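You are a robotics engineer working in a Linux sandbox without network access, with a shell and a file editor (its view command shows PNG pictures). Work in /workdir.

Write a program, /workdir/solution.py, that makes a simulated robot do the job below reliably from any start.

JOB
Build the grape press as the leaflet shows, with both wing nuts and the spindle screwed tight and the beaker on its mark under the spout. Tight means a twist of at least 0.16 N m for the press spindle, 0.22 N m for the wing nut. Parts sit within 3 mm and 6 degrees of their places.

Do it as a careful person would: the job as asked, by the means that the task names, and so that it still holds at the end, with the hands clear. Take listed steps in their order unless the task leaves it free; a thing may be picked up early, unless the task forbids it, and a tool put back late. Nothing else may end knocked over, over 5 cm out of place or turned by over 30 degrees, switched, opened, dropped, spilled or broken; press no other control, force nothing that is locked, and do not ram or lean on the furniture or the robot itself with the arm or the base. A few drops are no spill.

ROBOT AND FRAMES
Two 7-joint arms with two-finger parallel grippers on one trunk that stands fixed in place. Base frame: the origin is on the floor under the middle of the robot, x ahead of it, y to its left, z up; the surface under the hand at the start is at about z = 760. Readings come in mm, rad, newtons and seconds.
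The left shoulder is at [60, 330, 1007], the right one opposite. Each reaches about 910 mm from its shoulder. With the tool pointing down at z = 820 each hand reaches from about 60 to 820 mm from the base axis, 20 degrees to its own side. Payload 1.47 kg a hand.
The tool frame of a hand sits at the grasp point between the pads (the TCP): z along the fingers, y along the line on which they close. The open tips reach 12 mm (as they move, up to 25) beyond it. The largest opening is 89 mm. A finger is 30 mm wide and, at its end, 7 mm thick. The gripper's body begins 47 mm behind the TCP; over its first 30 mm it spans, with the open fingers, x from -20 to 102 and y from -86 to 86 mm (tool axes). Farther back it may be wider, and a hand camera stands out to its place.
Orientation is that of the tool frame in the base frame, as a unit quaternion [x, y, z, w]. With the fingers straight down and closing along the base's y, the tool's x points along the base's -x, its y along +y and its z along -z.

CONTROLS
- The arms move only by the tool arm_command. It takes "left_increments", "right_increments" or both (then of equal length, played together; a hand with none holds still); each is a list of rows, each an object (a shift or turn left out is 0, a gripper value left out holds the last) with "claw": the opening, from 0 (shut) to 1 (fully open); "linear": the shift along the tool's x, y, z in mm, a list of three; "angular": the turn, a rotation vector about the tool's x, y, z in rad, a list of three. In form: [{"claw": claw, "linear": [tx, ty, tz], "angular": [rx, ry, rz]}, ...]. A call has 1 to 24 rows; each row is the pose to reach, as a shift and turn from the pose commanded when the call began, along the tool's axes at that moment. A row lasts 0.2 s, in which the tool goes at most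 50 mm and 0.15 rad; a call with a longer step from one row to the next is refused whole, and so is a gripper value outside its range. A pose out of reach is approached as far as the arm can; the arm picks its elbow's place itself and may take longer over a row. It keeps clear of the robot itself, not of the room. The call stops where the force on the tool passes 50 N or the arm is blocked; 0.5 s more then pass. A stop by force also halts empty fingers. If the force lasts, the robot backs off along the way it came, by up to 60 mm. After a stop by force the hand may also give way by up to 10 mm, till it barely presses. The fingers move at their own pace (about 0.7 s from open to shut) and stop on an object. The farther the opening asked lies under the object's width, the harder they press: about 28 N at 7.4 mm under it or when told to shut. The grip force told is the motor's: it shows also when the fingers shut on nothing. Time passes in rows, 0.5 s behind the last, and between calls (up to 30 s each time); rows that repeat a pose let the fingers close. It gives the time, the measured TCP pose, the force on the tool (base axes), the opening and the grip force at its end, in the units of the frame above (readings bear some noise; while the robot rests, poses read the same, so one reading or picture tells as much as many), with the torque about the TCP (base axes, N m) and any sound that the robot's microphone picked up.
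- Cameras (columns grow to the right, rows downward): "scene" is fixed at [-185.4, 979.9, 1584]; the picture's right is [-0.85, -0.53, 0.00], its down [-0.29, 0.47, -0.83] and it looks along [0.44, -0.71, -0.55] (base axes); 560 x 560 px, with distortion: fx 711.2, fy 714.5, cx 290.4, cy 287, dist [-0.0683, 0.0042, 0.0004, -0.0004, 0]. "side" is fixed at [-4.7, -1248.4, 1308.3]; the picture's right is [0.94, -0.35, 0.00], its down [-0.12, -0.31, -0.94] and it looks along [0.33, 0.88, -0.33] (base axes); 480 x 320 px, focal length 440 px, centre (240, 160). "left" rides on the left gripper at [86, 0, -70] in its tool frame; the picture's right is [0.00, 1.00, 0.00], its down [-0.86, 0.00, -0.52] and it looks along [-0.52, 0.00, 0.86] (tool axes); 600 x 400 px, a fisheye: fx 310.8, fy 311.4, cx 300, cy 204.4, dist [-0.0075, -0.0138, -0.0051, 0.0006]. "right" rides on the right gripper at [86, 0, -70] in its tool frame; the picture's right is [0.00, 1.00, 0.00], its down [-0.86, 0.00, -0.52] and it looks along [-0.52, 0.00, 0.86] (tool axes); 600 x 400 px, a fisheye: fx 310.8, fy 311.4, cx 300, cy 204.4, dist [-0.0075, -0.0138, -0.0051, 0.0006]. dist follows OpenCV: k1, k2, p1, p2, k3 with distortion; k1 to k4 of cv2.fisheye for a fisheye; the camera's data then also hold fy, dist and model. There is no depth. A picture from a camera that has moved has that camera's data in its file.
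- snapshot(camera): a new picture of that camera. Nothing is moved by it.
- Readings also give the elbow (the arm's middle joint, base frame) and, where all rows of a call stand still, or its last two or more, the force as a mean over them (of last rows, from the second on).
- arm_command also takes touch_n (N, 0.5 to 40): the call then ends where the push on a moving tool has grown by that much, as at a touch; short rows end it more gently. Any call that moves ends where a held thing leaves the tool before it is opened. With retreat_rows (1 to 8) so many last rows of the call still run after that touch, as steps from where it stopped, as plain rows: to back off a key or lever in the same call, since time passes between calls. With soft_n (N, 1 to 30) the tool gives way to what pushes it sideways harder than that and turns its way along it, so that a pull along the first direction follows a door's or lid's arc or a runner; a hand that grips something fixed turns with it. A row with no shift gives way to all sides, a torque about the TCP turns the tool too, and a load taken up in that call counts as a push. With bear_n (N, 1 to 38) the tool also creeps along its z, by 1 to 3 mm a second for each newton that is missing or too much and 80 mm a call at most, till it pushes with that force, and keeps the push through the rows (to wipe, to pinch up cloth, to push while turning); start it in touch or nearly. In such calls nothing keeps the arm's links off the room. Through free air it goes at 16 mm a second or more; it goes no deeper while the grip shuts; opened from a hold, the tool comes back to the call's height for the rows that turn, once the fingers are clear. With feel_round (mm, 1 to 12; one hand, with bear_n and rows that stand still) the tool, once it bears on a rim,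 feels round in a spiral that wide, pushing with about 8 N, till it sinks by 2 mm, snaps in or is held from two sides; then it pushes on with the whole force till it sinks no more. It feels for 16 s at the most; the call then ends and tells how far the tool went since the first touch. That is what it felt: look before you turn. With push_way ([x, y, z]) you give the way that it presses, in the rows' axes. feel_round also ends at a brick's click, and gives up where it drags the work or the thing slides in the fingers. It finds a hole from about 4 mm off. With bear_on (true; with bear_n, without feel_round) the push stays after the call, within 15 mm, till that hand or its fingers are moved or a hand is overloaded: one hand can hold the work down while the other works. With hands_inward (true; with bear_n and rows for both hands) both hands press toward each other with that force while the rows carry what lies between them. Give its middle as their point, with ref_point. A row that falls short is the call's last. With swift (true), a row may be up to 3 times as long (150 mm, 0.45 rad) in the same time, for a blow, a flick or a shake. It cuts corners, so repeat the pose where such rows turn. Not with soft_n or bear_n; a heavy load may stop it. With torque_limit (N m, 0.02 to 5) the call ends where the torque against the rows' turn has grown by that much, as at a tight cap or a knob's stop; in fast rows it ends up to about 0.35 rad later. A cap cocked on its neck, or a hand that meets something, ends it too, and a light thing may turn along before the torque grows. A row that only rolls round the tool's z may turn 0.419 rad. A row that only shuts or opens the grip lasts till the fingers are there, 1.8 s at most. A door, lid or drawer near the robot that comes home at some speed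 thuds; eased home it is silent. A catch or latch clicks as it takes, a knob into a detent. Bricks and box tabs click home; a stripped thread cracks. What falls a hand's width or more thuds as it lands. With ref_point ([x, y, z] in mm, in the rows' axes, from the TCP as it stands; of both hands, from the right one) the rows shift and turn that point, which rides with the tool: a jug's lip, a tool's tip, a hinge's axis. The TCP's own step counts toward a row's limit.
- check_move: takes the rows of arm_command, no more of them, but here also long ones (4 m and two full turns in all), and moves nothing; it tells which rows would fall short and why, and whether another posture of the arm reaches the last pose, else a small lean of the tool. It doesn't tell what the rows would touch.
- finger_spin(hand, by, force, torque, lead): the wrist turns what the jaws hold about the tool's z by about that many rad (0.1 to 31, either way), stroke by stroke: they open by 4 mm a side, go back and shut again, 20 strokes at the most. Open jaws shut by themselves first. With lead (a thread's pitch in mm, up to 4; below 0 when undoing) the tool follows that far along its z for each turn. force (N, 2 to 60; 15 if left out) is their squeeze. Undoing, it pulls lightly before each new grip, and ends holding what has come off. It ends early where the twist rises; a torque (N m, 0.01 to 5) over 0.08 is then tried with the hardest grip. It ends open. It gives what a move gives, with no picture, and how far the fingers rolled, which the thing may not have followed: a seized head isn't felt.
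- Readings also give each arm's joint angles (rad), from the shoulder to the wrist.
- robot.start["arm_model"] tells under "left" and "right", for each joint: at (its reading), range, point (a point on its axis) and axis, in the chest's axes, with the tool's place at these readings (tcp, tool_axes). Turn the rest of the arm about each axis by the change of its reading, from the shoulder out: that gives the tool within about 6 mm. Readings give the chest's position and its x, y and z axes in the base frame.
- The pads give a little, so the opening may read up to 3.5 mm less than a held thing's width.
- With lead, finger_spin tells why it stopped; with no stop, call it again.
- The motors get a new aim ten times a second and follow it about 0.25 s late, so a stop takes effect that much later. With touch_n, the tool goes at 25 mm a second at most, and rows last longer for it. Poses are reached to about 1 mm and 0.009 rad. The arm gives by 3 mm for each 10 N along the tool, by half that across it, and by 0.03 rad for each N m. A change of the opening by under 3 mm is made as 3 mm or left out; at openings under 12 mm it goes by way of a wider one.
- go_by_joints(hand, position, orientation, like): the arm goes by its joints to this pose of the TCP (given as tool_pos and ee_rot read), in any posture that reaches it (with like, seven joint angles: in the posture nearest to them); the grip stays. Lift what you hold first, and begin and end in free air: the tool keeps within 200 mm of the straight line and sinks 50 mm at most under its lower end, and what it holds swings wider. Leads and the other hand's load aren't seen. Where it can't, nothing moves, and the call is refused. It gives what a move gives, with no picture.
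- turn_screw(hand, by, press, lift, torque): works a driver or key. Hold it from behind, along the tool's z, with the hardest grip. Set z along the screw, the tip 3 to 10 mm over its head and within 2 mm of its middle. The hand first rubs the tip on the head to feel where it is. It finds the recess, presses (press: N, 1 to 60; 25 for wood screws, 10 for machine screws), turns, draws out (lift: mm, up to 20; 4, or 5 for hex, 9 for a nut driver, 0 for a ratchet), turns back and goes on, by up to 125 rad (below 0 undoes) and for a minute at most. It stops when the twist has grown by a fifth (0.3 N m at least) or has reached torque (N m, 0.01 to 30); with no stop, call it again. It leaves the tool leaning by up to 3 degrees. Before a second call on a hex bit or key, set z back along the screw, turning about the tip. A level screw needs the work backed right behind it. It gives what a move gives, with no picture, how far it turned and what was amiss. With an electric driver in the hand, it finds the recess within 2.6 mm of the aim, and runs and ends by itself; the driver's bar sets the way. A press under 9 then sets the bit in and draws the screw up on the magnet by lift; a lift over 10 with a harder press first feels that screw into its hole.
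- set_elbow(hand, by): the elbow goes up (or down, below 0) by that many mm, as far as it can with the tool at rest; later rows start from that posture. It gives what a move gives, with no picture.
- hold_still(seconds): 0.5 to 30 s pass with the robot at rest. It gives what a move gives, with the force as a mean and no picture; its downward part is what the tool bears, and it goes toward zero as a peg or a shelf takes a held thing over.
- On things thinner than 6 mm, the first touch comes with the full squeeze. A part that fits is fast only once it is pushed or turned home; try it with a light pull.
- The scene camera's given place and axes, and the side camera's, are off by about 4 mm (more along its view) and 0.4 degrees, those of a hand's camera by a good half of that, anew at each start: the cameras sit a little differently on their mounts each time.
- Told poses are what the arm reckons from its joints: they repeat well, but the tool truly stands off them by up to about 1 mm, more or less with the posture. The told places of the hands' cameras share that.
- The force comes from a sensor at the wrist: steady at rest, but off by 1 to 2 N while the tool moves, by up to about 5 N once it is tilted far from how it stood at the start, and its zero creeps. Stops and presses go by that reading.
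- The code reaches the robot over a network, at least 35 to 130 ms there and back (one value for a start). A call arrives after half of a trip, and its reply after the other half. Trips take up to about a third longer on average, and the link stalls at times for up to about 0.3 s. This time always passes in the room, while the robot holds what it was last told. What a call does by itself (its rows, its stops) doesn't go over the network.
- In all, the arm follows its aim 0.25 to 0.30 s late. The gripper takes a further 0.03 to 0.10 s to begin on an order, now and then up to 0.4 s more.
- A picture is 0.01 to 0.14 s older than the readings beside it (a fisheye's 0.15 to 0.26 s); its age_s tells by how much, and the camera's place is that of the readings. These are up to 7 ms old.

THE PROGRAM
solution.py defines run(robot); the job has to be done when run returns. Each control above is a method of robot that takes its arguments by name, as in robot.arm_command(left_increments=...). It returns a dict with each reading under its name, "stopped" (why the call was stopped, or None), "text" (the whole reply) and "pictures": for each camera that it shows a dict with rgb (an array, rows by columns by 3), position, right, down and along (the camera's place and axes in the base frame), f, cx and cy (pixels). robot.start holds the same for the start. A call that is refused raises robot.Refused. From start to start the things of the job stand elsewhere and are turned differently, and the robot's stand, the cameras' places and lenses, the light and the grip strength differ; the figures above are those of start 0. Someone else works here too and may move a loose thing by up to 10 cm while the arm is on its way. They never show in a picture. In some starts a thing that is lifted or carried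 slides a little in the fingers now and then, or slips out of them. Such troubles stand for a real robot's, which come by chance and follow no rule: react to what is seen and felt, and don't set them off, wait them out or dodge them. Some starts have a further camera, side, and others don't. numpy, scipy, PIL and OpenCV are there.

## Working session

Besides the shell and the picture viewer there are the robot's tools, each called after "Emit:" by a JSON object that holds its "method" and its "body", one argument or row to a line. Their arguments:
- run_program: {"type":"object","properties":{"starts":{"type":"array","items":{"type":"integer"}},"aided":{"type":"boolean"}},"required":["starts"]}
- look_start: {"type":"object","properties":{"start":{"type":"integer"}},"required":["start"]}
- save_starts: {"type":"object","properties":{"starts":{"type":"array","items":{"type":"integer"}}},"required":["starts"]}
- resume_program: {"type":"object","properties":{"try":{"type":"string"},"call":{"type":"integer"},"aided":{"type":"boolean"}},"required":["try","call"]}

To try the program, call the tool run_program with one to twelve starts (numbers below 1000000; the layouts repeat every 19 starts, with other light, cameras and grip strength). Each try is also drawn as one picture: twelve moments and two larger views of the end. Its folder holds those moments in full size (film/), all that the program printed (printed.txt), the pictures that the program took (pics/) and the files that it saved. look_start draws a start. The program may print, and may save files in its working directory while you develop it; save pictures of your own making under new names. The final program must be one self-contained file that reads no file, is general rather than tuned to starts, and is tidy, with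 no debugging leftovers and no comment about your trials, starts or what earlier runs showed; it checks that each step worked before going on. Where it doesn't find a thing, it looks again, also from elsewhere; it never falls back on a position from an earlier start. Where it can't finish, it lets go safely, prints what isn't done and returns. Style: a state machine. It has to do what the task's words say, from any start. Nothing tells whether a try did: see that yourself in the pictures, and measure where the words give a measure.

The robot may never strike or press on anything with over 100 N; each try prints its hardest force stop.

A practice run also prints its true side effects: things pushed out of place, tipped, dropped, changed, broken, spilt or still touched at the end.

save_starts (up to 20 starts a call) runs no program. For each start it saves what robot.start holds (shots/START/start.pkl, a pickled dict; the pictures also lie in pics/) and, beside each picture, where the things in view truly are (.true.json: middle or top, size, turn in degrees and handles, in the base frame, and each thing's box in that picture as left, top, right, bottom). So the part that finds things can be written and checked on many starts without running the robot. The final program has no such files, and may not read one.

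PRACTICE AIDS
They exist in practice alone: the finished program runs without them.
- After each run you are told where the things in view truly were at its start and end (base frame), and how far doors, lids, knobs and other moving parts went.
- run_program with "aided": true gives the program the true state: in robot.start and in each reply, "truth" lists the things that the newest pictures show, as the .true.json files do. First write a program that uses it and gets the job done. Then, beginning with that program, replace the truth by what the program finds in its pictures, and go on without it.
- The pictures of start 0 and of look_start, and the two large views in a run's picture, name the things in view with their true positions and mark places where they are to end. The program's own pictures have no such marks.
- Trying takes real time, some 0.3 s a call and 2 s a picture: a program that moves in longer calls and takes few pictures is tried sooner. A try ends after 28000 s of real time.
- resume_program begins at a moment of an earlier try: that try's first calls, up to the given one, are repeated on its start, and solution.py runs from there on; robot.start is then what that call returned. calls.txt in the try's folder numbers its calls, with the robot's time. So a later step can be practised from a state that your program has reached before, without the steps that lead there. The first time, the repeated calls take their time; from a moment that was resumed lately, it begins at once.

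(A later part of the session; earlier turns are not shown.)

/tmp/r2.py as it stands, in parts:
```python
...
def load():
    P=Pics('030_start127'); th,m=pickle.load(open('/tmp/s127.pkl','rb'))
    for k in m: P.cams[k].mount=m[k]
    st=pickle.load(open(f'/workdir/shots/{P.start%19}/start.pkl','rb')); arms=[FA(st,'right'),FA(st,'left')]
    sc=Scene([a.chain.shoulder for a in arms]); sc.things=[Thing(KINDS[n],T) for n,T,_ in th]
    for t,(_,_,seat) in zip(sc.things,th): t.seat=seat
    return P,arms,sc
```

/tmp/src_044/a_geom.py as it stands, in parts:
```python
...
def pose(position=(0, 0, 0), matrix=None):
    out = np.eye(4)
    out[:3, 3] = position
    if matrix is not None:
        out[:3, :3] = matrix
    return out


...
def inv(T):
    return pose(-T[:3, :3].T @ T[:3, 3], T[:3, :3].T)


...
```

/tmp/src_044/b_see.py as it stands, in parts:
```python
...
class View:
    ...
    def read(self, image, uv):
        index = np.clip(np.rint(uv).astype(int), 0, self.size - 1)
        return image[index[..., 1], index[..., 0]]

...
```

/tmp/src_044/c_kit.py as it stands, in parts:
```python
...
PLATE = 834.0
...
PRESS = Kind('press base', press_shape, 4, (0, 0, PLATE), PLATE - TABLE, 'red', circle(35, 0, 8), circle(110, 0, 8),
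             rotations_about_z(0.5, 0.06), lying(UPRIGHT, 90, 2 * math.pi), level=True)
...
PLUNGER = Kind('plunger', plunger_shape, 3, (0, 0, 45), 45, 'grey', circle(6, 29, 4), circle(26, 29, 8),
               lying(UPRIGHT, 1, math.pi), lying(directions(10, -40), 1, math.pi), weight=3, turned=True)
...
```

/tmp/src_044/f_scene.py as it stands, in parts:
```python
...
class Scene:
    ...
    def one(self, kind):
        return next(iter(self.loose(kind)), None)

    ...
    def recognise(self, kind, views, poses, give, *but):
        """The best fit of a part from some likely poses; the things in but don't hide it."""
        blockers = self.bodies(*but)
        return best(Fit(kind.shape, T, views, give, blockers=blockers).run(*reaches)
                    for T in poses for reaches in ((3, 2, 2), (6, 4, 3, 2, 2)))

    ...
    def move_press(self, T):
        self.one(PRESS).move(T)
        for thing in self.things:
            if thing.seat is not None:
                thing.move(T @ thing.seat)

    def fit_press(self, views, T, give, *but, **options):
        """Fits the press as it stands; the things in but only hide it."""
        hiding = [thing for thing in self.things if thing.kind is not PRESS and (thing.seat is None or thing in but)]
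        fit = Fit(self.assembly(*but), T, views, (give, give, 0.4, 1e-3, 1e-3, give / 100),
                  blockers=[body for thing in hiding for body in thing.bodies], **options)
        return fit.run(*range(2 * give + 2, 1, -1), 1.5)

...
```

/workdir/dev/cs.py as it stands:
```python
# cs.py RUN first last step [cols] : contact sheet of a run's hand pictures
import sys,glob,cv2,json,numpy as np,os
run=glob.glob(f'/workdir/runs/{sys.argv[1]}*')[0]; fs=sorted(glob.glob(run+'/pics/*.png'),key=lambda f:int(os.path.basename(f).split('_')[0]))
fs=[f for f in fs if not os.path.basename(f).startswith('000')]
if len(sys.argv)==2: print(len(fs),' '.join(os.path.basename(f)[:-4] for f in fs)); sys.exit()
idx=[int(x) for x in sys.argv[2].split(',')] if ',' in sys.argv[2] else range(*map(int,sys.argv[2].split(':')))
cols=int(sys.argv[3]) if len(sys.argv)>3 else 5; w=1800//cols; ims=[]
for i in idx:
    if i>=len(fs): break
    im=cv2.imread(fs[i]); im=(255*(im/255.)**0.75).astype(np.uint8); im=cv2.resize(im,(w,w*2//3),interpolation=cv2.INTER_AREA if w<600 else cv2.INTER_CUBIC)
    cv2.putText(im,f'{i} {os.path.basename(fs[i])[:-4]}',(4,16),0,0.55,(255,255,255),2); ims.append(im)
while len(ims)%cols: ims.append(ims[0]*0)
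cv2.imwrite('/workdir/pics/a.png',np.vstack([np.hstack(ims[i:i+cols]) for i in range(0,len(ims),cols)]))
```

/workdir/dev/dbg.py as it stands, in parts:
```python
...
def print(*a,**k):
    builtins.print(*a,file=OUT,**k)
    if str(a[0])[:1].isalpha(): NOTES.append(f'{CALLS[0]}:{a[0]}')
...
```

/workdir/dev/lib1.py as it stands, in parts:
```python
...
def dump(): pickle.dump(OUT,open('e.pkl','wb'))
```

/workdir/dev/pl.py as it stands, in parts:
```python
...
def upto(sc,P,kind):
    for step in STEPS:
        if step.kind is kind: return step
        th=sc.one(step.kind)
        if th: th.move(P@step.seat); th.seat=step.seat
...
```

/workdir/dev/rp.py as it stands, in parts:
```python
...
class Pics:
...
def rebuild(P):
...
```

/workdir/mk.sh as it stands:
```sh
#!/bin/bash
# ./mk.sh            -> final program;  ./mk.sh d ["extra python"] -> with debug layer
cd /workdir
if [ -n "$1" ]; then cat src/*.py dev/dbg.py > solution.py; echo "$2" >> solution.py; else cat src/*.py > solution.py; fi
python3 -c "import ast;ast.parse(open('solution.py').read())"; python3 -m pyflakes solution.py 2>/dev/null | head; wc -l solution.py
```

View /workdir/pics/ends.png

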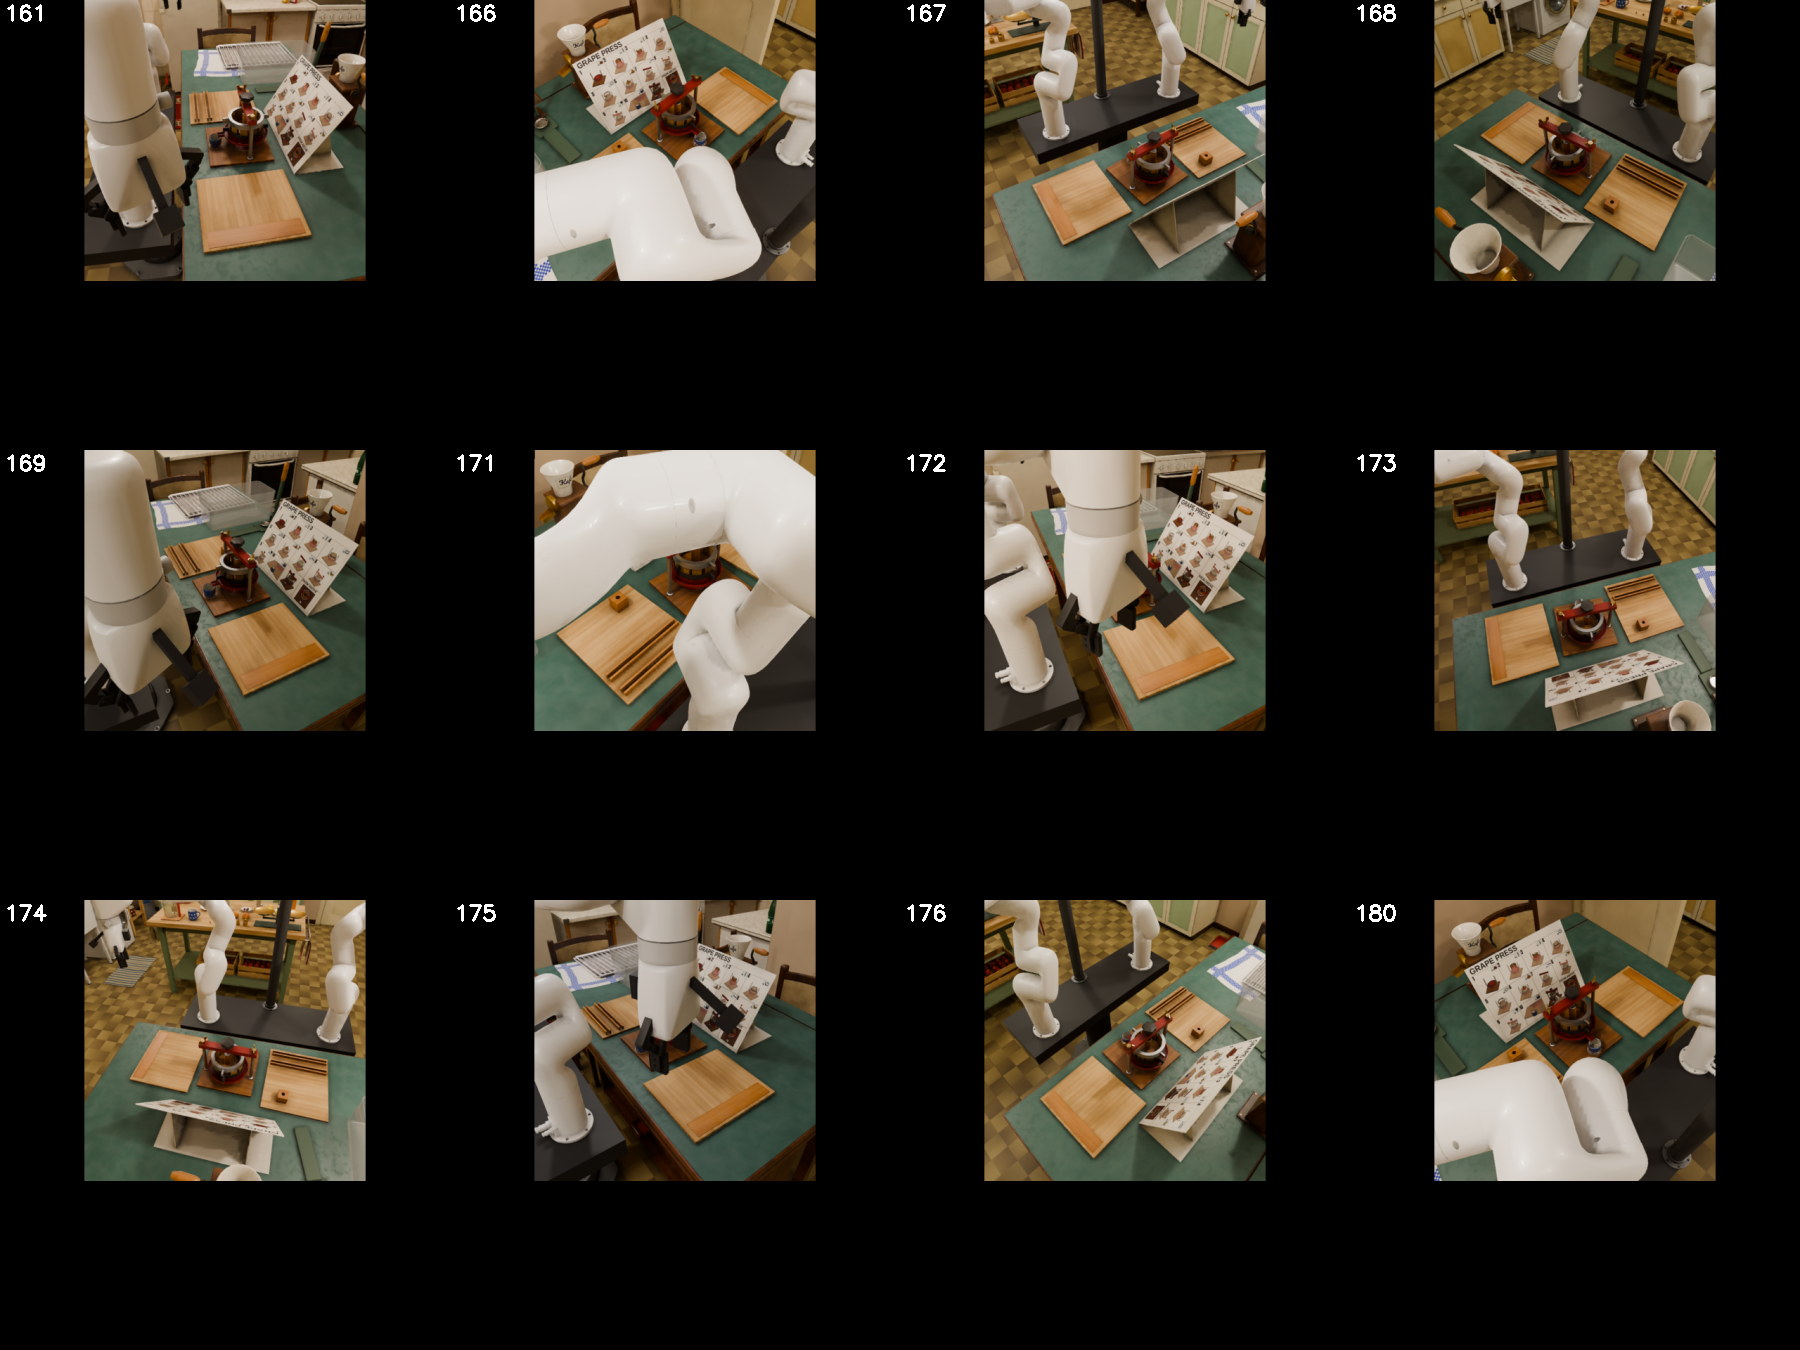

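View /workdir/pics/last.png

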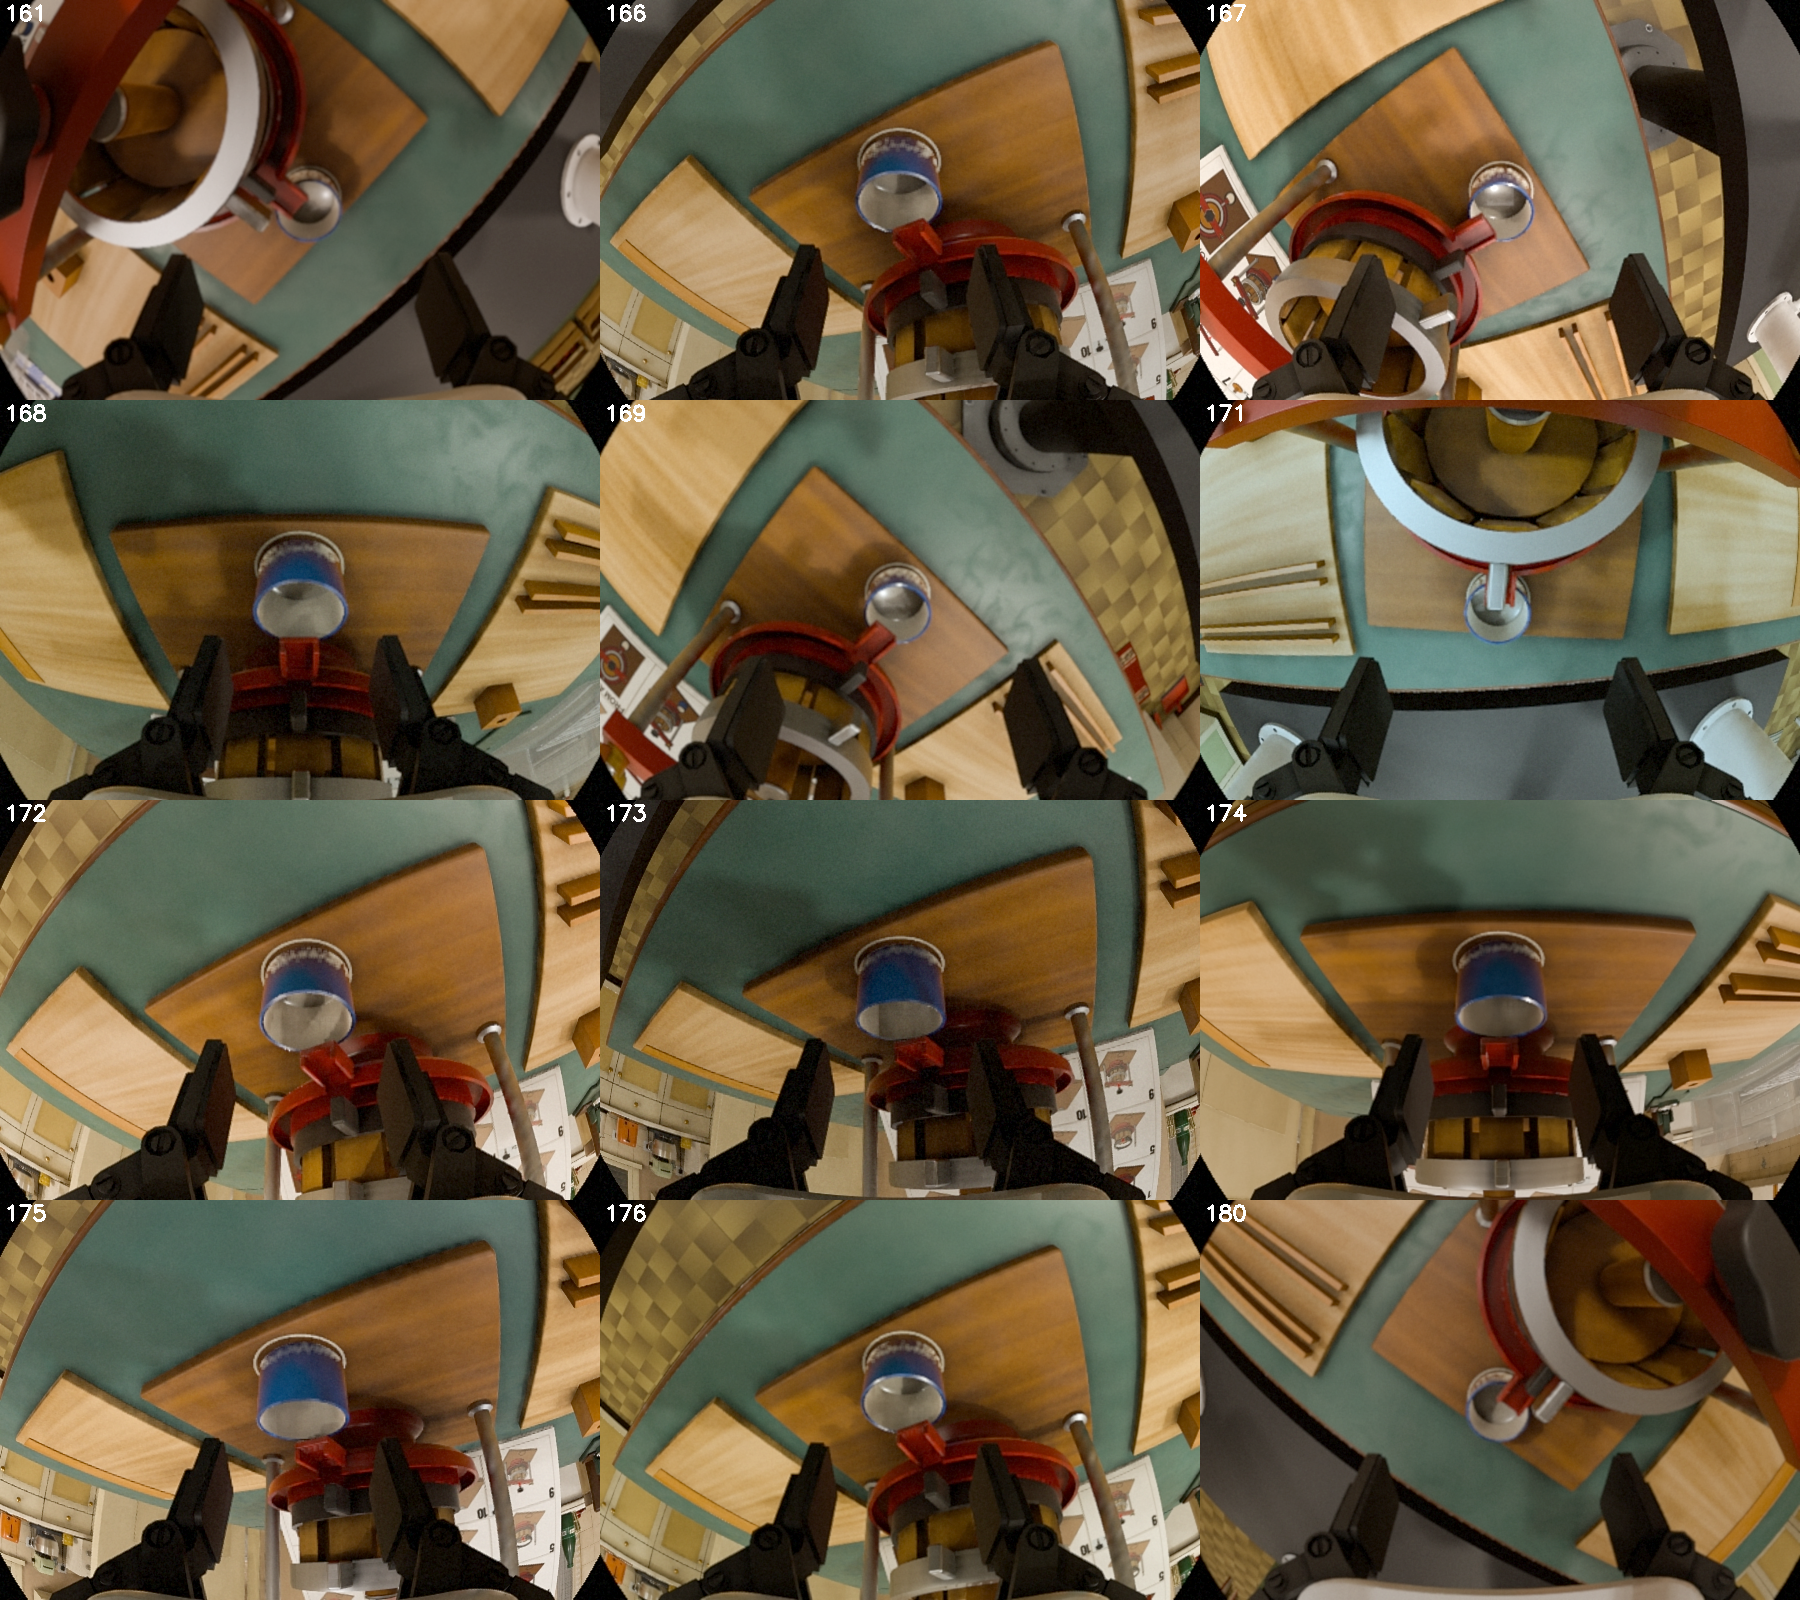

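```bash
cd /workdir; cp solution.py /tmp/solution_044.py; cat > solution.py <<'EOF'
import pickle
def run(robot):
    s = {k: v for k, v in robot.start.items() if k != 'pictures'}
    pickle.dump(s, open('state.pkl', 'wb'))
    print('stopped', s['stopped'])
    print(s['text'])
EOF
sed -n 286,312p runs/044_start173/calls.txt | tr '\n' ';'; cat src/h_steps.py
```

```text
286 488.0 s go_by_joints;287 490.8 s go_by_joints;288 493.7 s go_by_joints;289 496.0 s go_by_joints;290 498.2 s go_by_joints;291 499.8 s arm_command;292 500.9 s arm_command;293 503.0 s go_by_joints;294 505.9 s go_by_joints;295 508.8 s go_by_joints;296 511.6 s go_by_joints;297 513.4 s arm_command;298 514.5 s hold_still;299 514.6 s snapshot;300 517.7 s go_by_joints;301 518.8 s hold_still;302 518.8 s snapshot;303 521.6 s go_by_joints;304 522.6 s hold_still;305 522.7 s snapshot;306 528.4 s go_by_joints;307 531.3 s go_by_joints;308 533.4 s go_by_joints;309 534.4 s arm_command;310 535.5 s hold_still;311 535.5 s snapshot;312 536.7 s arm_command;

# ---------------------------------------------------------------- the leaflet's steps

class Thread:
    """How a part is screwed down: its pitch, how far it sinks and the twist (N m) that it is given.

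    Its head looks alike after a turn by period. It is held across its width, the fingertips at
    the height tips, and the fingers pass round it when they are opened to sweep.
    """

    def __init__(self, pitch, sink, twist, period, width, tips, sweep):
        self.pitch, self.sink, self.twist = pitch, sink, twist
        self.period, self.width, self.tips, self.sweep = period, width, tips, sweep


class Step:
    """One part and its seat, in the frame of the press; within is how far off it may be seen there."""

    def __init__(self, kind, seat, entry, push, aside=(0, 0, 0), thread=None, within=2.5):
        self.kind, self.seat, self.entry, self.push, self.within = kind, seat, entry, push, within
        self.aside, self.thread = np.array(aside, float), thread

    def place(self, press):
        return Place([press @ self.seat @ symmetry for symmetry in SYMMETRIES[self.kind]],
                     self.entry, press[:3, :3] @ self.aside, final=True)

    def seatings(self, press):
        """The poses in which the part may be seen in its seat."""
        if not self.thread:
            return [press @ self.seat]
        period, sink = self.thread.period, self.thread.sink
        return [press @ shifted(self.seat, -EZ * sunk) @ spin
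                for sunk in np.linspace(0, sink, round(sink / 3)) for spin in spins(round(period / 0.35), period)]

    def nearest(self, T):
        """The way of sitting in the seat that is most like a pose on the press."""
        if len(SYMMETRIES[self.kind]) > 4:
            sunk = np.clip(self.seat[2, 3] - T[2, 3], 0, self.thread.sink if self.thread else 0)
            return flat(*self.seat[:2, 3], self.seat[2, 3] - sunk, yaw_of(T))
        return min((self.seat @ same for same in SYMMETRIES[self.kind]), key=lambda seat: apart(seat, T)[1])

    def fits(self, T):
        """Whether a pose on the press is near enough to the seat."""
        seat = self.nearest(T)
        off = math.dist(apply(seat, self.kind.middle), apply(T, self.kind.middle))
        return off < self.within and apart(seat, T)[1] < (0.16 if self.thread else 0.08)


NUT_THREAD = Thread(pitch=1.25, sink=7.5, twist=0.37, period=math.pi, width=17, tips=4, sweep=52)
SPINDLE_THREAD = Thread(pitch=2, sink=13, twist=0.25, period=math.pi / 3, width=51.5, tips=-6, sweep=63)
SPINDLE_SEAT = pose((0, 0, SHOULDER + 49))
STEPS = [
    *(Step(STAVE, slot_frame(k) @ pose((0, 0, PLATE - 16)), 16, 10) for k in (0, 1, -1, 2, -2, 3, -3, 4, -4, 5)),
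    Step(HOOP, pose((0, 0, PLATE)), 60, 8),
    Step(RING, pose((0, 0, PLATE + 44)), 16, 8),
    Step(PLUNGER, pose((0, 0, PLATE)), 63, 6),
    Step(YOKE, pose((0, 0, SHOULDER)), 32, 8),
    *(Step(NUT, pose((0, y, ROD_TOP - 6.5)), 6.5, 5, thread=NUT_THREAD) for y in (100, -100)),
    Step(SPINDLE, SPINDLE_SEAT, 25, 5, thread=SPINDLE_THREAD),
    Step(BEAKER, pose(MARK), 0, 4, aside=(-22, 0, 3), within=1.8),
]
# The yoke's two faces look alike, but its thread takes the spindle only from the top. This step tries that.
TRIAL = Step(SPINDLE, SPINDLE_SEAT, 25, 5)
```

Emit:
{"method": "resume_program", "body": {
  "try": "044_start173",
  "call": 291
}}

```text
start 173: the program ran to its end; ended at 500 s after 0 calls; force stops 0; side effects: none; picture: runs/045_start173/film.png
truly, at the start (base frame, mm): grape press base middle [416.0, -73.0, 862.0], turned -94.0 degrees; oak stave middle [278.0, 324.0, 808.0], turned -90.0 degrees; oak stave middle [278.0, 272.0, 808.0], turned -90.0 degrees; oak stave middle [278.0, 220.0, 808.0], turned -90.0 degrees; oak stave middle [278.0, 168.0, 808.0], turned -90.0 degrees; oak stave middle [278.0, 116.0, 808.0], turned -90.0 degrees; oak stave middle [333.0, 324.0, 808.0], turned -90.0 degrees; oak stave middle [333.0, 272.0, 808.0], turned -90.0 degrees; oak stave middle [333.0, 220.0, 808.0], turned -90.0 degrees; oak stave middle [333.0, 168.0, 808.0], turned -90.0 degrees; oak stave middle [333.0, 116.0, 808.0], turned -90.0 degrees; pressing plunger middle [489.0, 304.0, 808.0], turned 8.0 degrees; press yoke middle [393.0, 220.0, 779.0], turned -90.0 degrees; lower hoop middle [288.0, -306.0, 778.0], turned 162.0 degrees; top ring middle [481.0, -322.0, 779.0], turned -90.0 degrees; juice beaker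 middle [481.0, -504.0, 786.0], turned -122.0 degrees
truly, at the end (base frame, mm): grape press base middle [416.0, -73.0, 862.0], turned -94.0 degrees; oak stave middle [390.0, -72.0, 856.0], turned 86.0 degrees; oak stave middle [403.0, -39.0, 856.0], turned -130.0 degrees; oak stave middle [433.0, -20.0, 856.0], turned -166.0 degrees; oak stave middle [467.0, -22.0, 856.0], turned -22.0 degrees; oak stave middle [494.0, -45.0, 856.0], turned -58.0 degrees; oak stave middle [399.0, -105.0, 856.0], turned 123.0 degrees; oak stave middle [426.0, -127.0, 856.0], turned 158.0 degrees; oak stave middle [459.0, -129.0, 856.0], turned 14.0 degrees; oak stave middle [489.0, -111.0, 856.0], turned 50.0 degrees; oak stave middle [502.0, -78.0, 856.0], turned -94.0 degrees; pressing plunger middle [489.0, 304.0, 808.0], turned 8.0 degrees; press yoke middle [393.0, 220.0, 779.0], turned -90.0 degrees; lower hoop middle [288.0, -306.0, 778.0], turned 162.0 degrees; top ring middle [481.0, -322.0, 779.0], turned -90.0 degrees; juice beaker middle [481.0, -504.0, 786.0], turned -122.0 degrees
stopped None
time: 499.5
left_tool_pos: [224.1, -283.4, 936.1]
left_ee_rot: [0.979, -0.157, -0.13, -0.022]
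left_force: [-0.2, -0.1, -0.3]
left_moment: [-0.01, -0.01, 0.0]
left_finger_gap: 16.3
left_finger_force: 0.1
left_joint angles: [1.222, 0.801, 0.016, 0.953, 0.197, 1.553, 0.894]
left_elbow: [143.9, 97.9, 1173.0]
left hand out of reach, approached as far as the arm can: row 1 (row 1: the arm would meet the other arm; short by 24.0 mm and 0.0 rad)
right_tool_pos: [200.0, -639.9, 1137.0]
right_ee_rot: [0.838, -0.545, 0.001, 0.0]
right_force: [-0.2, 0.2, 0.2]
right_moment: [-0.05, -0.03, 0.01]
right_finger_gap: 19.2
right_finger_force: 0.0
right_joint angles: [-1.126, -0.435, -0.016, 1.972, -0.007, 1.604, 0.014]
right_elbow: [27.0, -261.8, 1295.1]
left joints allow a turn about the tool's z of: [0.524, -1.222]
chest position: [0.1, 0.1, 1007.2]
chest axes: [[1.0, 0.0, 0.0], [0.0, 1.0, 0.0], [0.0, 0.0, 1.0]]
```

```bash
cd /workdir; ./mk.sh; cmp solution.py /tmp/solution_044.py && echo "final restored"
```

```text
2464 solution.py
final restored
```

```bash
cd /workdir; cat > /tmp/nuts044.py <<'EOF'
import cv2,glob,os,numpy as np
ims=[]
for r in sorted(glob.glob('/workdir/runs/044_*')):
    fs=sorted(glob.glob(r+'/pics/*.png'),key=lambda f:int(os.path.basename(f).split('_')[0]))
    n=[int(os.path.basename(f).split('_')[0]) for f in fs]
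    after=[i for i in range(1,len(n)) if n[i]-n[i-1]>34]
    print(r[-3:],[(n[i],n[i]-n[i-1]) for i in after])
    for i in after[-3:]:
        im=cv2.imread(fs[i]); im=(255*(im/255.)**0.7).astype(np.uint8)[40:330,90:510]; im=cv2.resize(im,(315,218),interpolation=cv2.INTER_AREA)
        cv2.putText(im,f'{r[-3:]} {n[i]}',(4,18),0,0.6,(255,255,255),2); ims.append(im)
cv2.imwrite('/workdir/pics/tight.png',np.vstack([np.hstack(ims[i:i+6]) for i in range(0,36,6)]))
EOF
python3 /tmp/nuts044.py
```

```text
161 [(626, 74), (776, 75), (856, 53)]
166 [(540, 70), (679, 73), (763, 52)]
167 [(540, 73), (675, 72), (771, 56)]
168 [(609, 75), (710, 71), (804, 53)]
169 [(604, 73), (738, 72), (826, 57)]
171 [(666, 75), (835, 72), (918, 57)]
172 [(705, 72), (837, 68), (974, 55)]
173 [(604, 69), (737, 72), (817, 52)]
174 [(568, 71), (744, 80), (843, 58)]
175 [(572, 80), (754, 76), (834, 54)]
176 [(565, 69), (698, 73), (799, 53)]
180 [(670, 72), (839, 69), (922, 52)]
```

View /workdir/pics/tight.png

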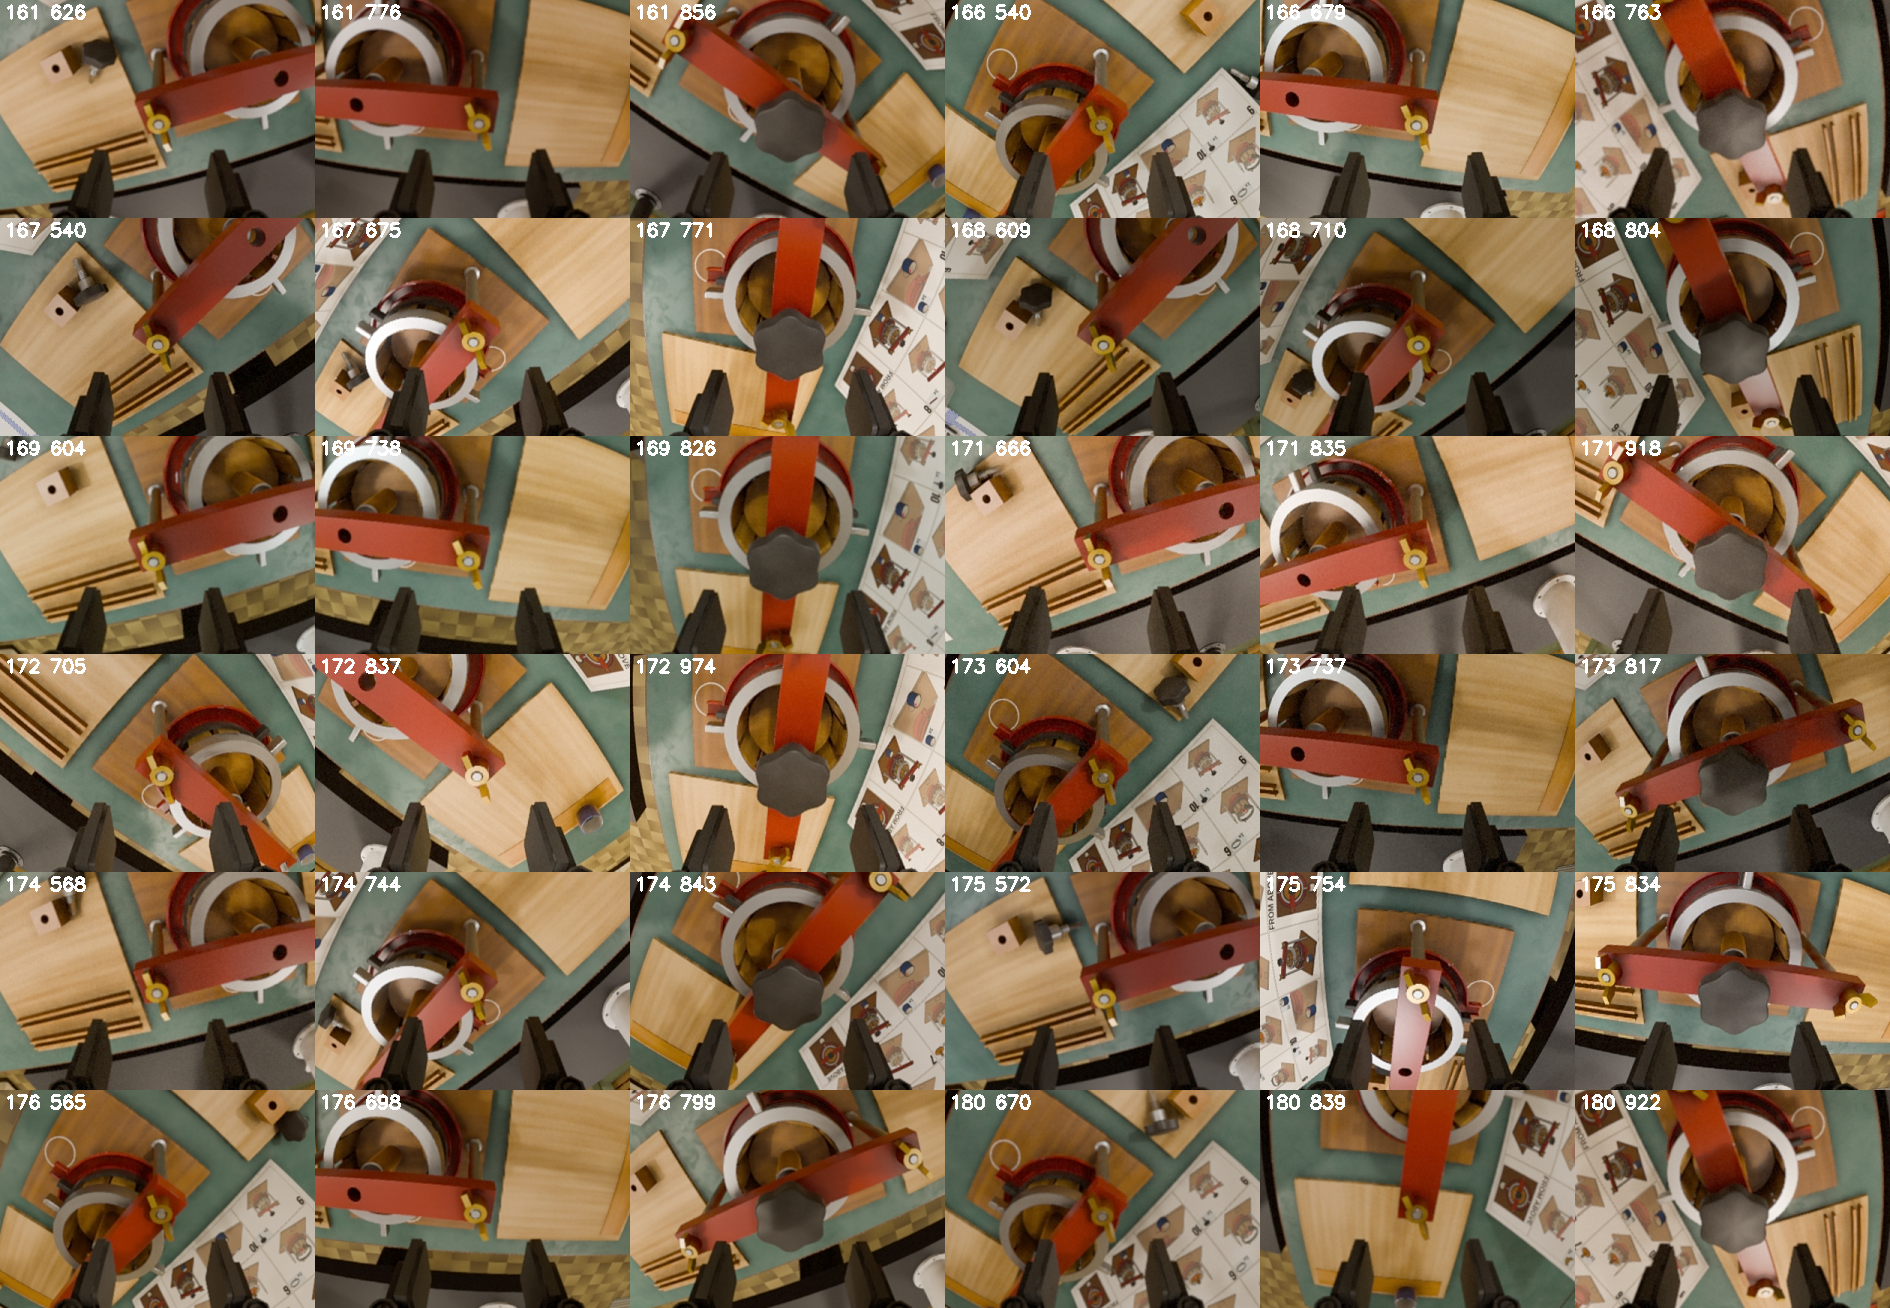

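```bash
cd /workdir; grep -n "def plunger_shape" -A8 src/c_kit.py; cat > /tmp/pl044.py <<'EOF'
exec(open('/workdir/dev/rp.py').read())
for run in sys.argv[1:]:
    P=Pics(run)
    try: arms,sc=rebuild(P)
    except AssertionError: print(run,'other picture order'); continue
    pr=sc.one(PRESS).T; upto(sc,pr,PLUNGER); sc.things=[t for t in sc.things if t.seat is not None or t.kind is PRESS]
    print(run)
    for i in range(50,len(P.fs)):
        v=P(i,40)
        if math.dist(v.pose[:2,3],pr[:2,3])>230 or v.pose[2,3]<900: continue
        f=sc.fit_press([v],pr,2)
        if f.match<0.3: continue
        sc.move_press(f.T); pr=f.T
        g=sc.recognise(PLUNGER,[v],[pr@pose((0,0,PLATE))],(3,3,0.1,1e-3,1e-3,0.01))
        if g.match>0.35: o=(inv(pr)@g.T)[:2,3]; print('  ',i,os.path.basename(P.fs[i])[:-4],'press %.2f'%f.match,'plunger %.2f len %.0f'%(g.match,g.length),o.round(1),'%.1f'%np.linalg.norm(o),flush=True)
EOF
(OPENBLAS_NUM_THREADS=1 timeout -s INT 400 python3 /tmp/pl044.py 044_start174 044_start175 > /tmp/p1.txt 2>&1 & OPENBLAS_NUM_THREADS=1 timeout -s INT 400 python3 /tmp/pl044.py 044_start169 044_start173 > /tmp/p2.txt 2>&1; wait); cat /tmp/p1.txt /tmp/p2.txt
```

```text
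64:def plunger_shape(step):
65-    return Shape(step).cylinder(48.5, 0, 13).cylinder(12, 13, 75.5, ends=(False, True))
66-
67-
68-def yoke_shape(step):
69-    s = Shape(step).box(-15, 15, -114, 114, 0, 18)
70-    for y, radius in ((-100, 4.5), (0, 6.4), (100, 4.5)):
71-        s.rim(radius, 18, 1, 0, (0, y, 0)).rim(radius, 0, -1, 0, (0, y, 0))
72-    return s
044_start174
   52 354_right press 0.58 plunger 0.37 len 145 [-2.8  0.2] 2.8
   58 406_left press 0.55 plunger 0.73 len 323 [-1.3 -1.3] 1.8
   61 432_right press 0.47 plunger 0.45 len 366 [-0.7 -1.1] 1.3
   67 471_right press 0.56 plunger 0.66 len 30 [-1.4 -1.1] 1.8
   68 480_right press 0.45 plunger 0.35 len 291 [-1.2 -2.3] 2.6
   69 488_right press 0.50 plunger 0.38 len 271 [-0.2 -2.2] 2.3
   70 497_left press 0.47 plunger 0.36 len 270 [ 0.9 -0.8] 1.2
   71 568_left press 0.47 plunger 0.36 len 309 [ 1.  -0.6] 1.1
   84 642_right press 0.53 plunger 0.62 len 27 [-1.2 -1.1] 1.6
   88 744_right press 0.55 plunger 0.41 len 202 [ 0.2 -1.6] 1.6
   90 754_right press 0.51 plunger 0.52 len 134 [ 0.5 -1. ] 1.1
   92 760_right press 0.55 plunger 0.76 len 184 [-2.1 -2.3] 3.1
   95 781_right press 0.36 plunger 0.74 len 253 [-0.5 -1.8] 1.9
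044_start175
   52 359_right press 0.64 plunger 0.45 len 128 [1.4 1. ] 1.7
   55 380_right press 0.67 plunger 0.36 len 273 [ 0.7 -0.4] 0.8
   58 405_right press 0.60 plunger 0.82 len 310 [1.  0.3] 1.1
   61 427_right press 0.47 plunger 0.45 len 388 [0.3 1.3] 1.3
   68 475_right press 0.47 plunger 0.39 len 280 [0.2 0.4] 0.5
   69 484_right press 0.51 plunger 0.38 len 271 [-0.9  1.1] 1.4
   70 492_left press 0.44 plunger 0.36 len 277 [-0.4  0.4] 0.5
   86 674_right press 0.51 plunger 0.62 len 88 [0.2 1.3] 1.3
   87 678_right press 0.39 plunger 0.40 len 410 [1.  1.7] 2.0
   91 777_right press 0.56 plunger 0.41 len 384 [0.1 1.2] 1.2
   93 834_right press 0.45 plunger 0.45 len 387 [-0.4  0.9] 1.0
044_start169 other picture order
044_start173
   55 373_right press 0.64 plunger 0.36 len 144 [-0.  -4.7] 4.7
   58 390_right press 0.61 plunger 0.46 len 395 [ 0.9 -0.1] 1.0
   59 399_right press 0.67 plunger 0.40 len 293 [ 2. -0.] 2.0
   61 413_right press 0.61 plunger 0.40 len 285 [0.  0.2] 0.2
   62 422_right press 0.68 plunger 0.41 len 282 [0.9 0.1] 0.9
   65 449_left press 0.62 plunger 0.81 len 310 [-0.3 -0.6] 0.7
   68 473_right press 0.52 plunger 0.46 len 370 [ 0.1 -0.4] 0.4
   77 523_right press 0.54 plunger 0.52 len 233 [-0. -1.] 1.0
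   78 531_right press 0.57 plunger 0.54 len 266 [-0.1 -0.8] 0.8
   79 535_right press 0.50 plunger 0.38 len 288 [ 0.7 -0.9] 1.2
   80 604_right press 0.61 plunger 0.49 len 203 [ 0.7 -1.3] 1.5
   87 652_right press 0.54 plunger 0.61 len 41 [ 2.1 -0.6] 2.1
   88 661_right press 0.57 plunger 0.69 len 165 [ 1.5 -0.9] 1.8
   89 665_right press 0.50 plunger 0.40 len 347 [-0.2 -0. ] 0.2
   90 737_right press 0.50 plunger 0.40 len 289 [ 1.7 -0.6] 1.8
   93 759_right press 0.47 plunger 0.62 len 228 [ 1.2 -1.4] 1.8
   94 765_right press 0.47 plunger 0.38 len 385 [-0.   0.4] 0.4
   95 817_right press 0.52 plunger 0.42 len 393 [-0.9 -0.1] 0.9
```

```bash
cd /workdir; f=$(ls shots/3/pics/*scene.true.json | head -1); python3 -c "
import json,sys
d=json.load(open('$f'))
print(json.dumps(d)[:900])"; python3 dev/cs.py 044_start174 56:62:1 3; sed -n 330,375p runs/044_start174/calls.txt | tr '\n' ';'
```

```text
{"time_s": 0.0, "things": [{"name": "grape press base", "centre": [400.0, -132.0, 862.0], "size": [236.0, 240.0, 204.0], "yaw": -91.0, "tilt": 0, "foot_top_z": [760.0, 964.0], "box": [237, 262, 391, 405]}, {"name": "oak stave", "centre": [286.0, 276.0, 808.0], "size": [28.0, 9.0, 76.0], "yaw": -92.0, "tilt": 0, "foot_top_z": [770.0, 846.0], "box": [434, 210, 453, 235]}, {"name": "oak stave", "centre": [284.0, 224.0, 808.0], "size": [28.0, 9.0, 76.0], "yaw": -92.0, "tilt": 0, "foot_top_z": [770.0, 846.0], "box": [416, 216, 434, 241]}, {"name": "oak stave", "centre": [282.0, 172.0, 808.0], "size": [28.0, 9.0, 76.0], "yaw": -92.0, "tilt": 0, "foot_top_z": [770.0, 846.0], "box": [397, 223, 415, 248]}, {"name": "oak stave", "centre": [280.0, 120.0, 808.0], "size": [28.0, 9.0, 76.0], "yaw": -92.0, "tilt": 0, "foot_top_z": [770.0, 846.0], "box": [378, 229, 395, 254]}, {"name": "oak stave",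 "cen
330 539.2 s arm_command;331 540.4 s arm_command;332 541.4 s hold_still;333 541.5 s snapshot;334 543.0 s arm_command;335 544.8 s go_by_joints;336 546.5 s go_by_joints;337 548.1 s go_by_joints;338 550.6 s go_by_joints;339 552.0 s arm_command;340 553.0 s hold_still;341 553.1 s snapshot;342 555.6 s arm_command;343 556.5 s arm_command;344 558.8 s arm_command;345 559.8 s arm_command;346 561.4 s arm_command;347 567.0 s arm_command;348 567.8 s arm_command;349 569.1 s go_by_joints;350 570.2 s hold_still;351 570.3 s snapshot;352 571.3 s arm_command;353 572.8 s arm_command;354 573.6 s arm_command;355 578.0 s arm_command;356 579.5 s arm_command;357 580.5 s arm_command;358 581.7 s arm_command;359 582.7 s hold_still;360 582.8 s snapshot;361 585.8 s go_by_joints;362 588.5 s go_by_joints;363 591.2 s go_by_joints;364 594.1 s go_by_joints;365 595.9 s arm_command;366 596.9 s hold_still;367 597.0 s snapshot;368 598.2 s arm_command;369 599.1 s arm_command;370 601.5 s arm_command;371 602.6 s arm_command;372 604.2 s arm_command;373 610.1 s arm_command;374 612.1 s arm_command;375 613.3 s go_by_joints;
```

View /workdir/pics/a.png

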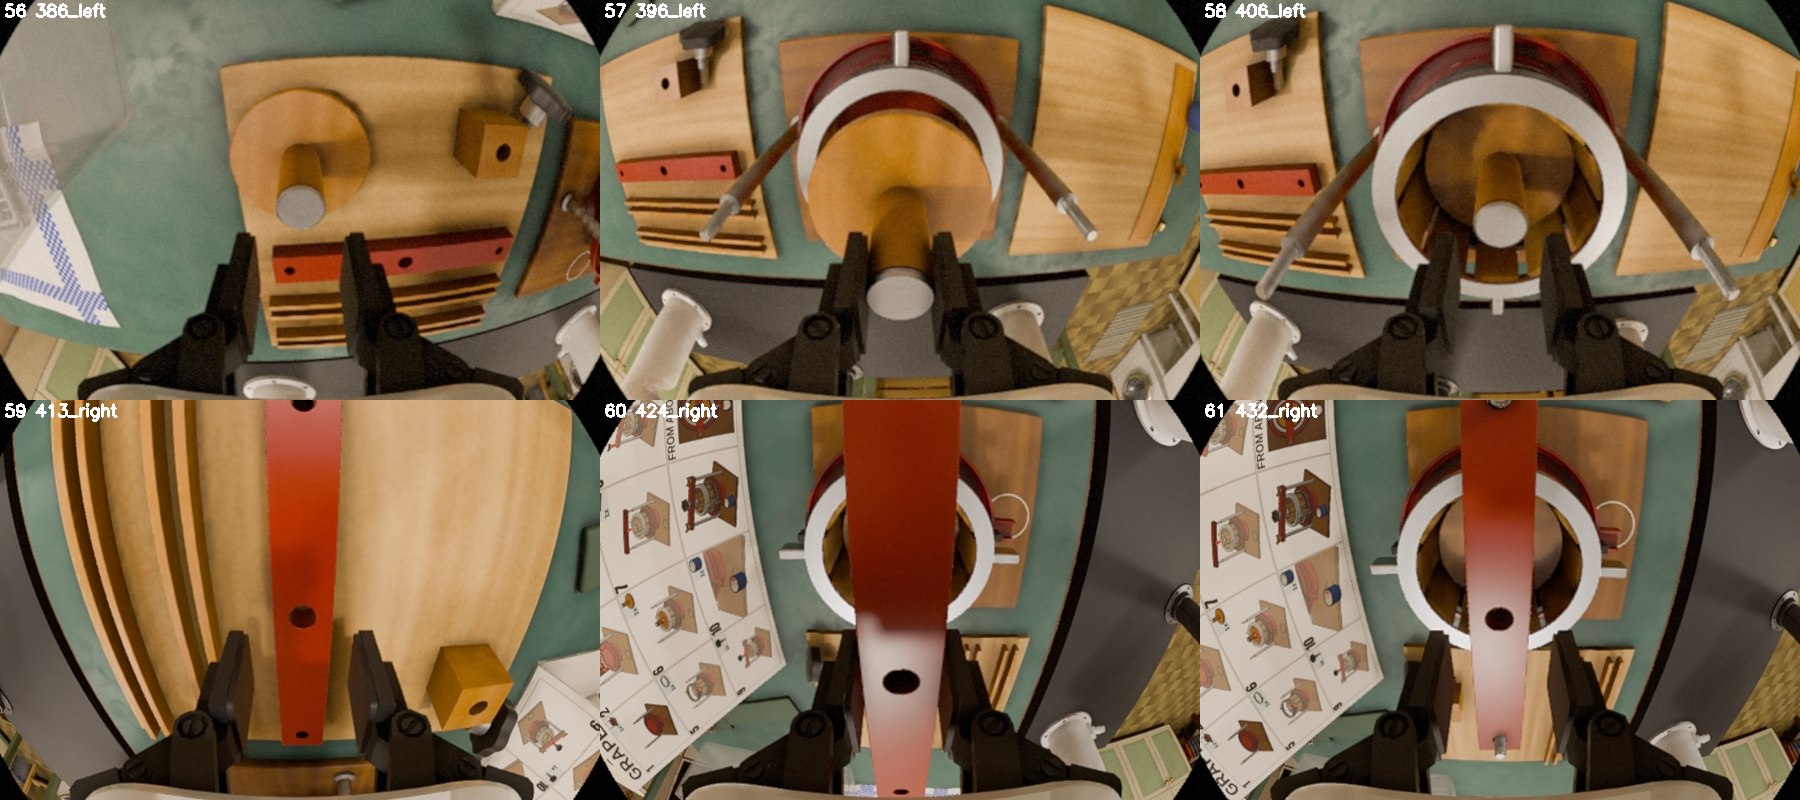

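```bash
cd /workdir; cmp solution.py /tmp/solution_044.py && echo "same file as batch 044"
```

```text
same file as batch 044
```

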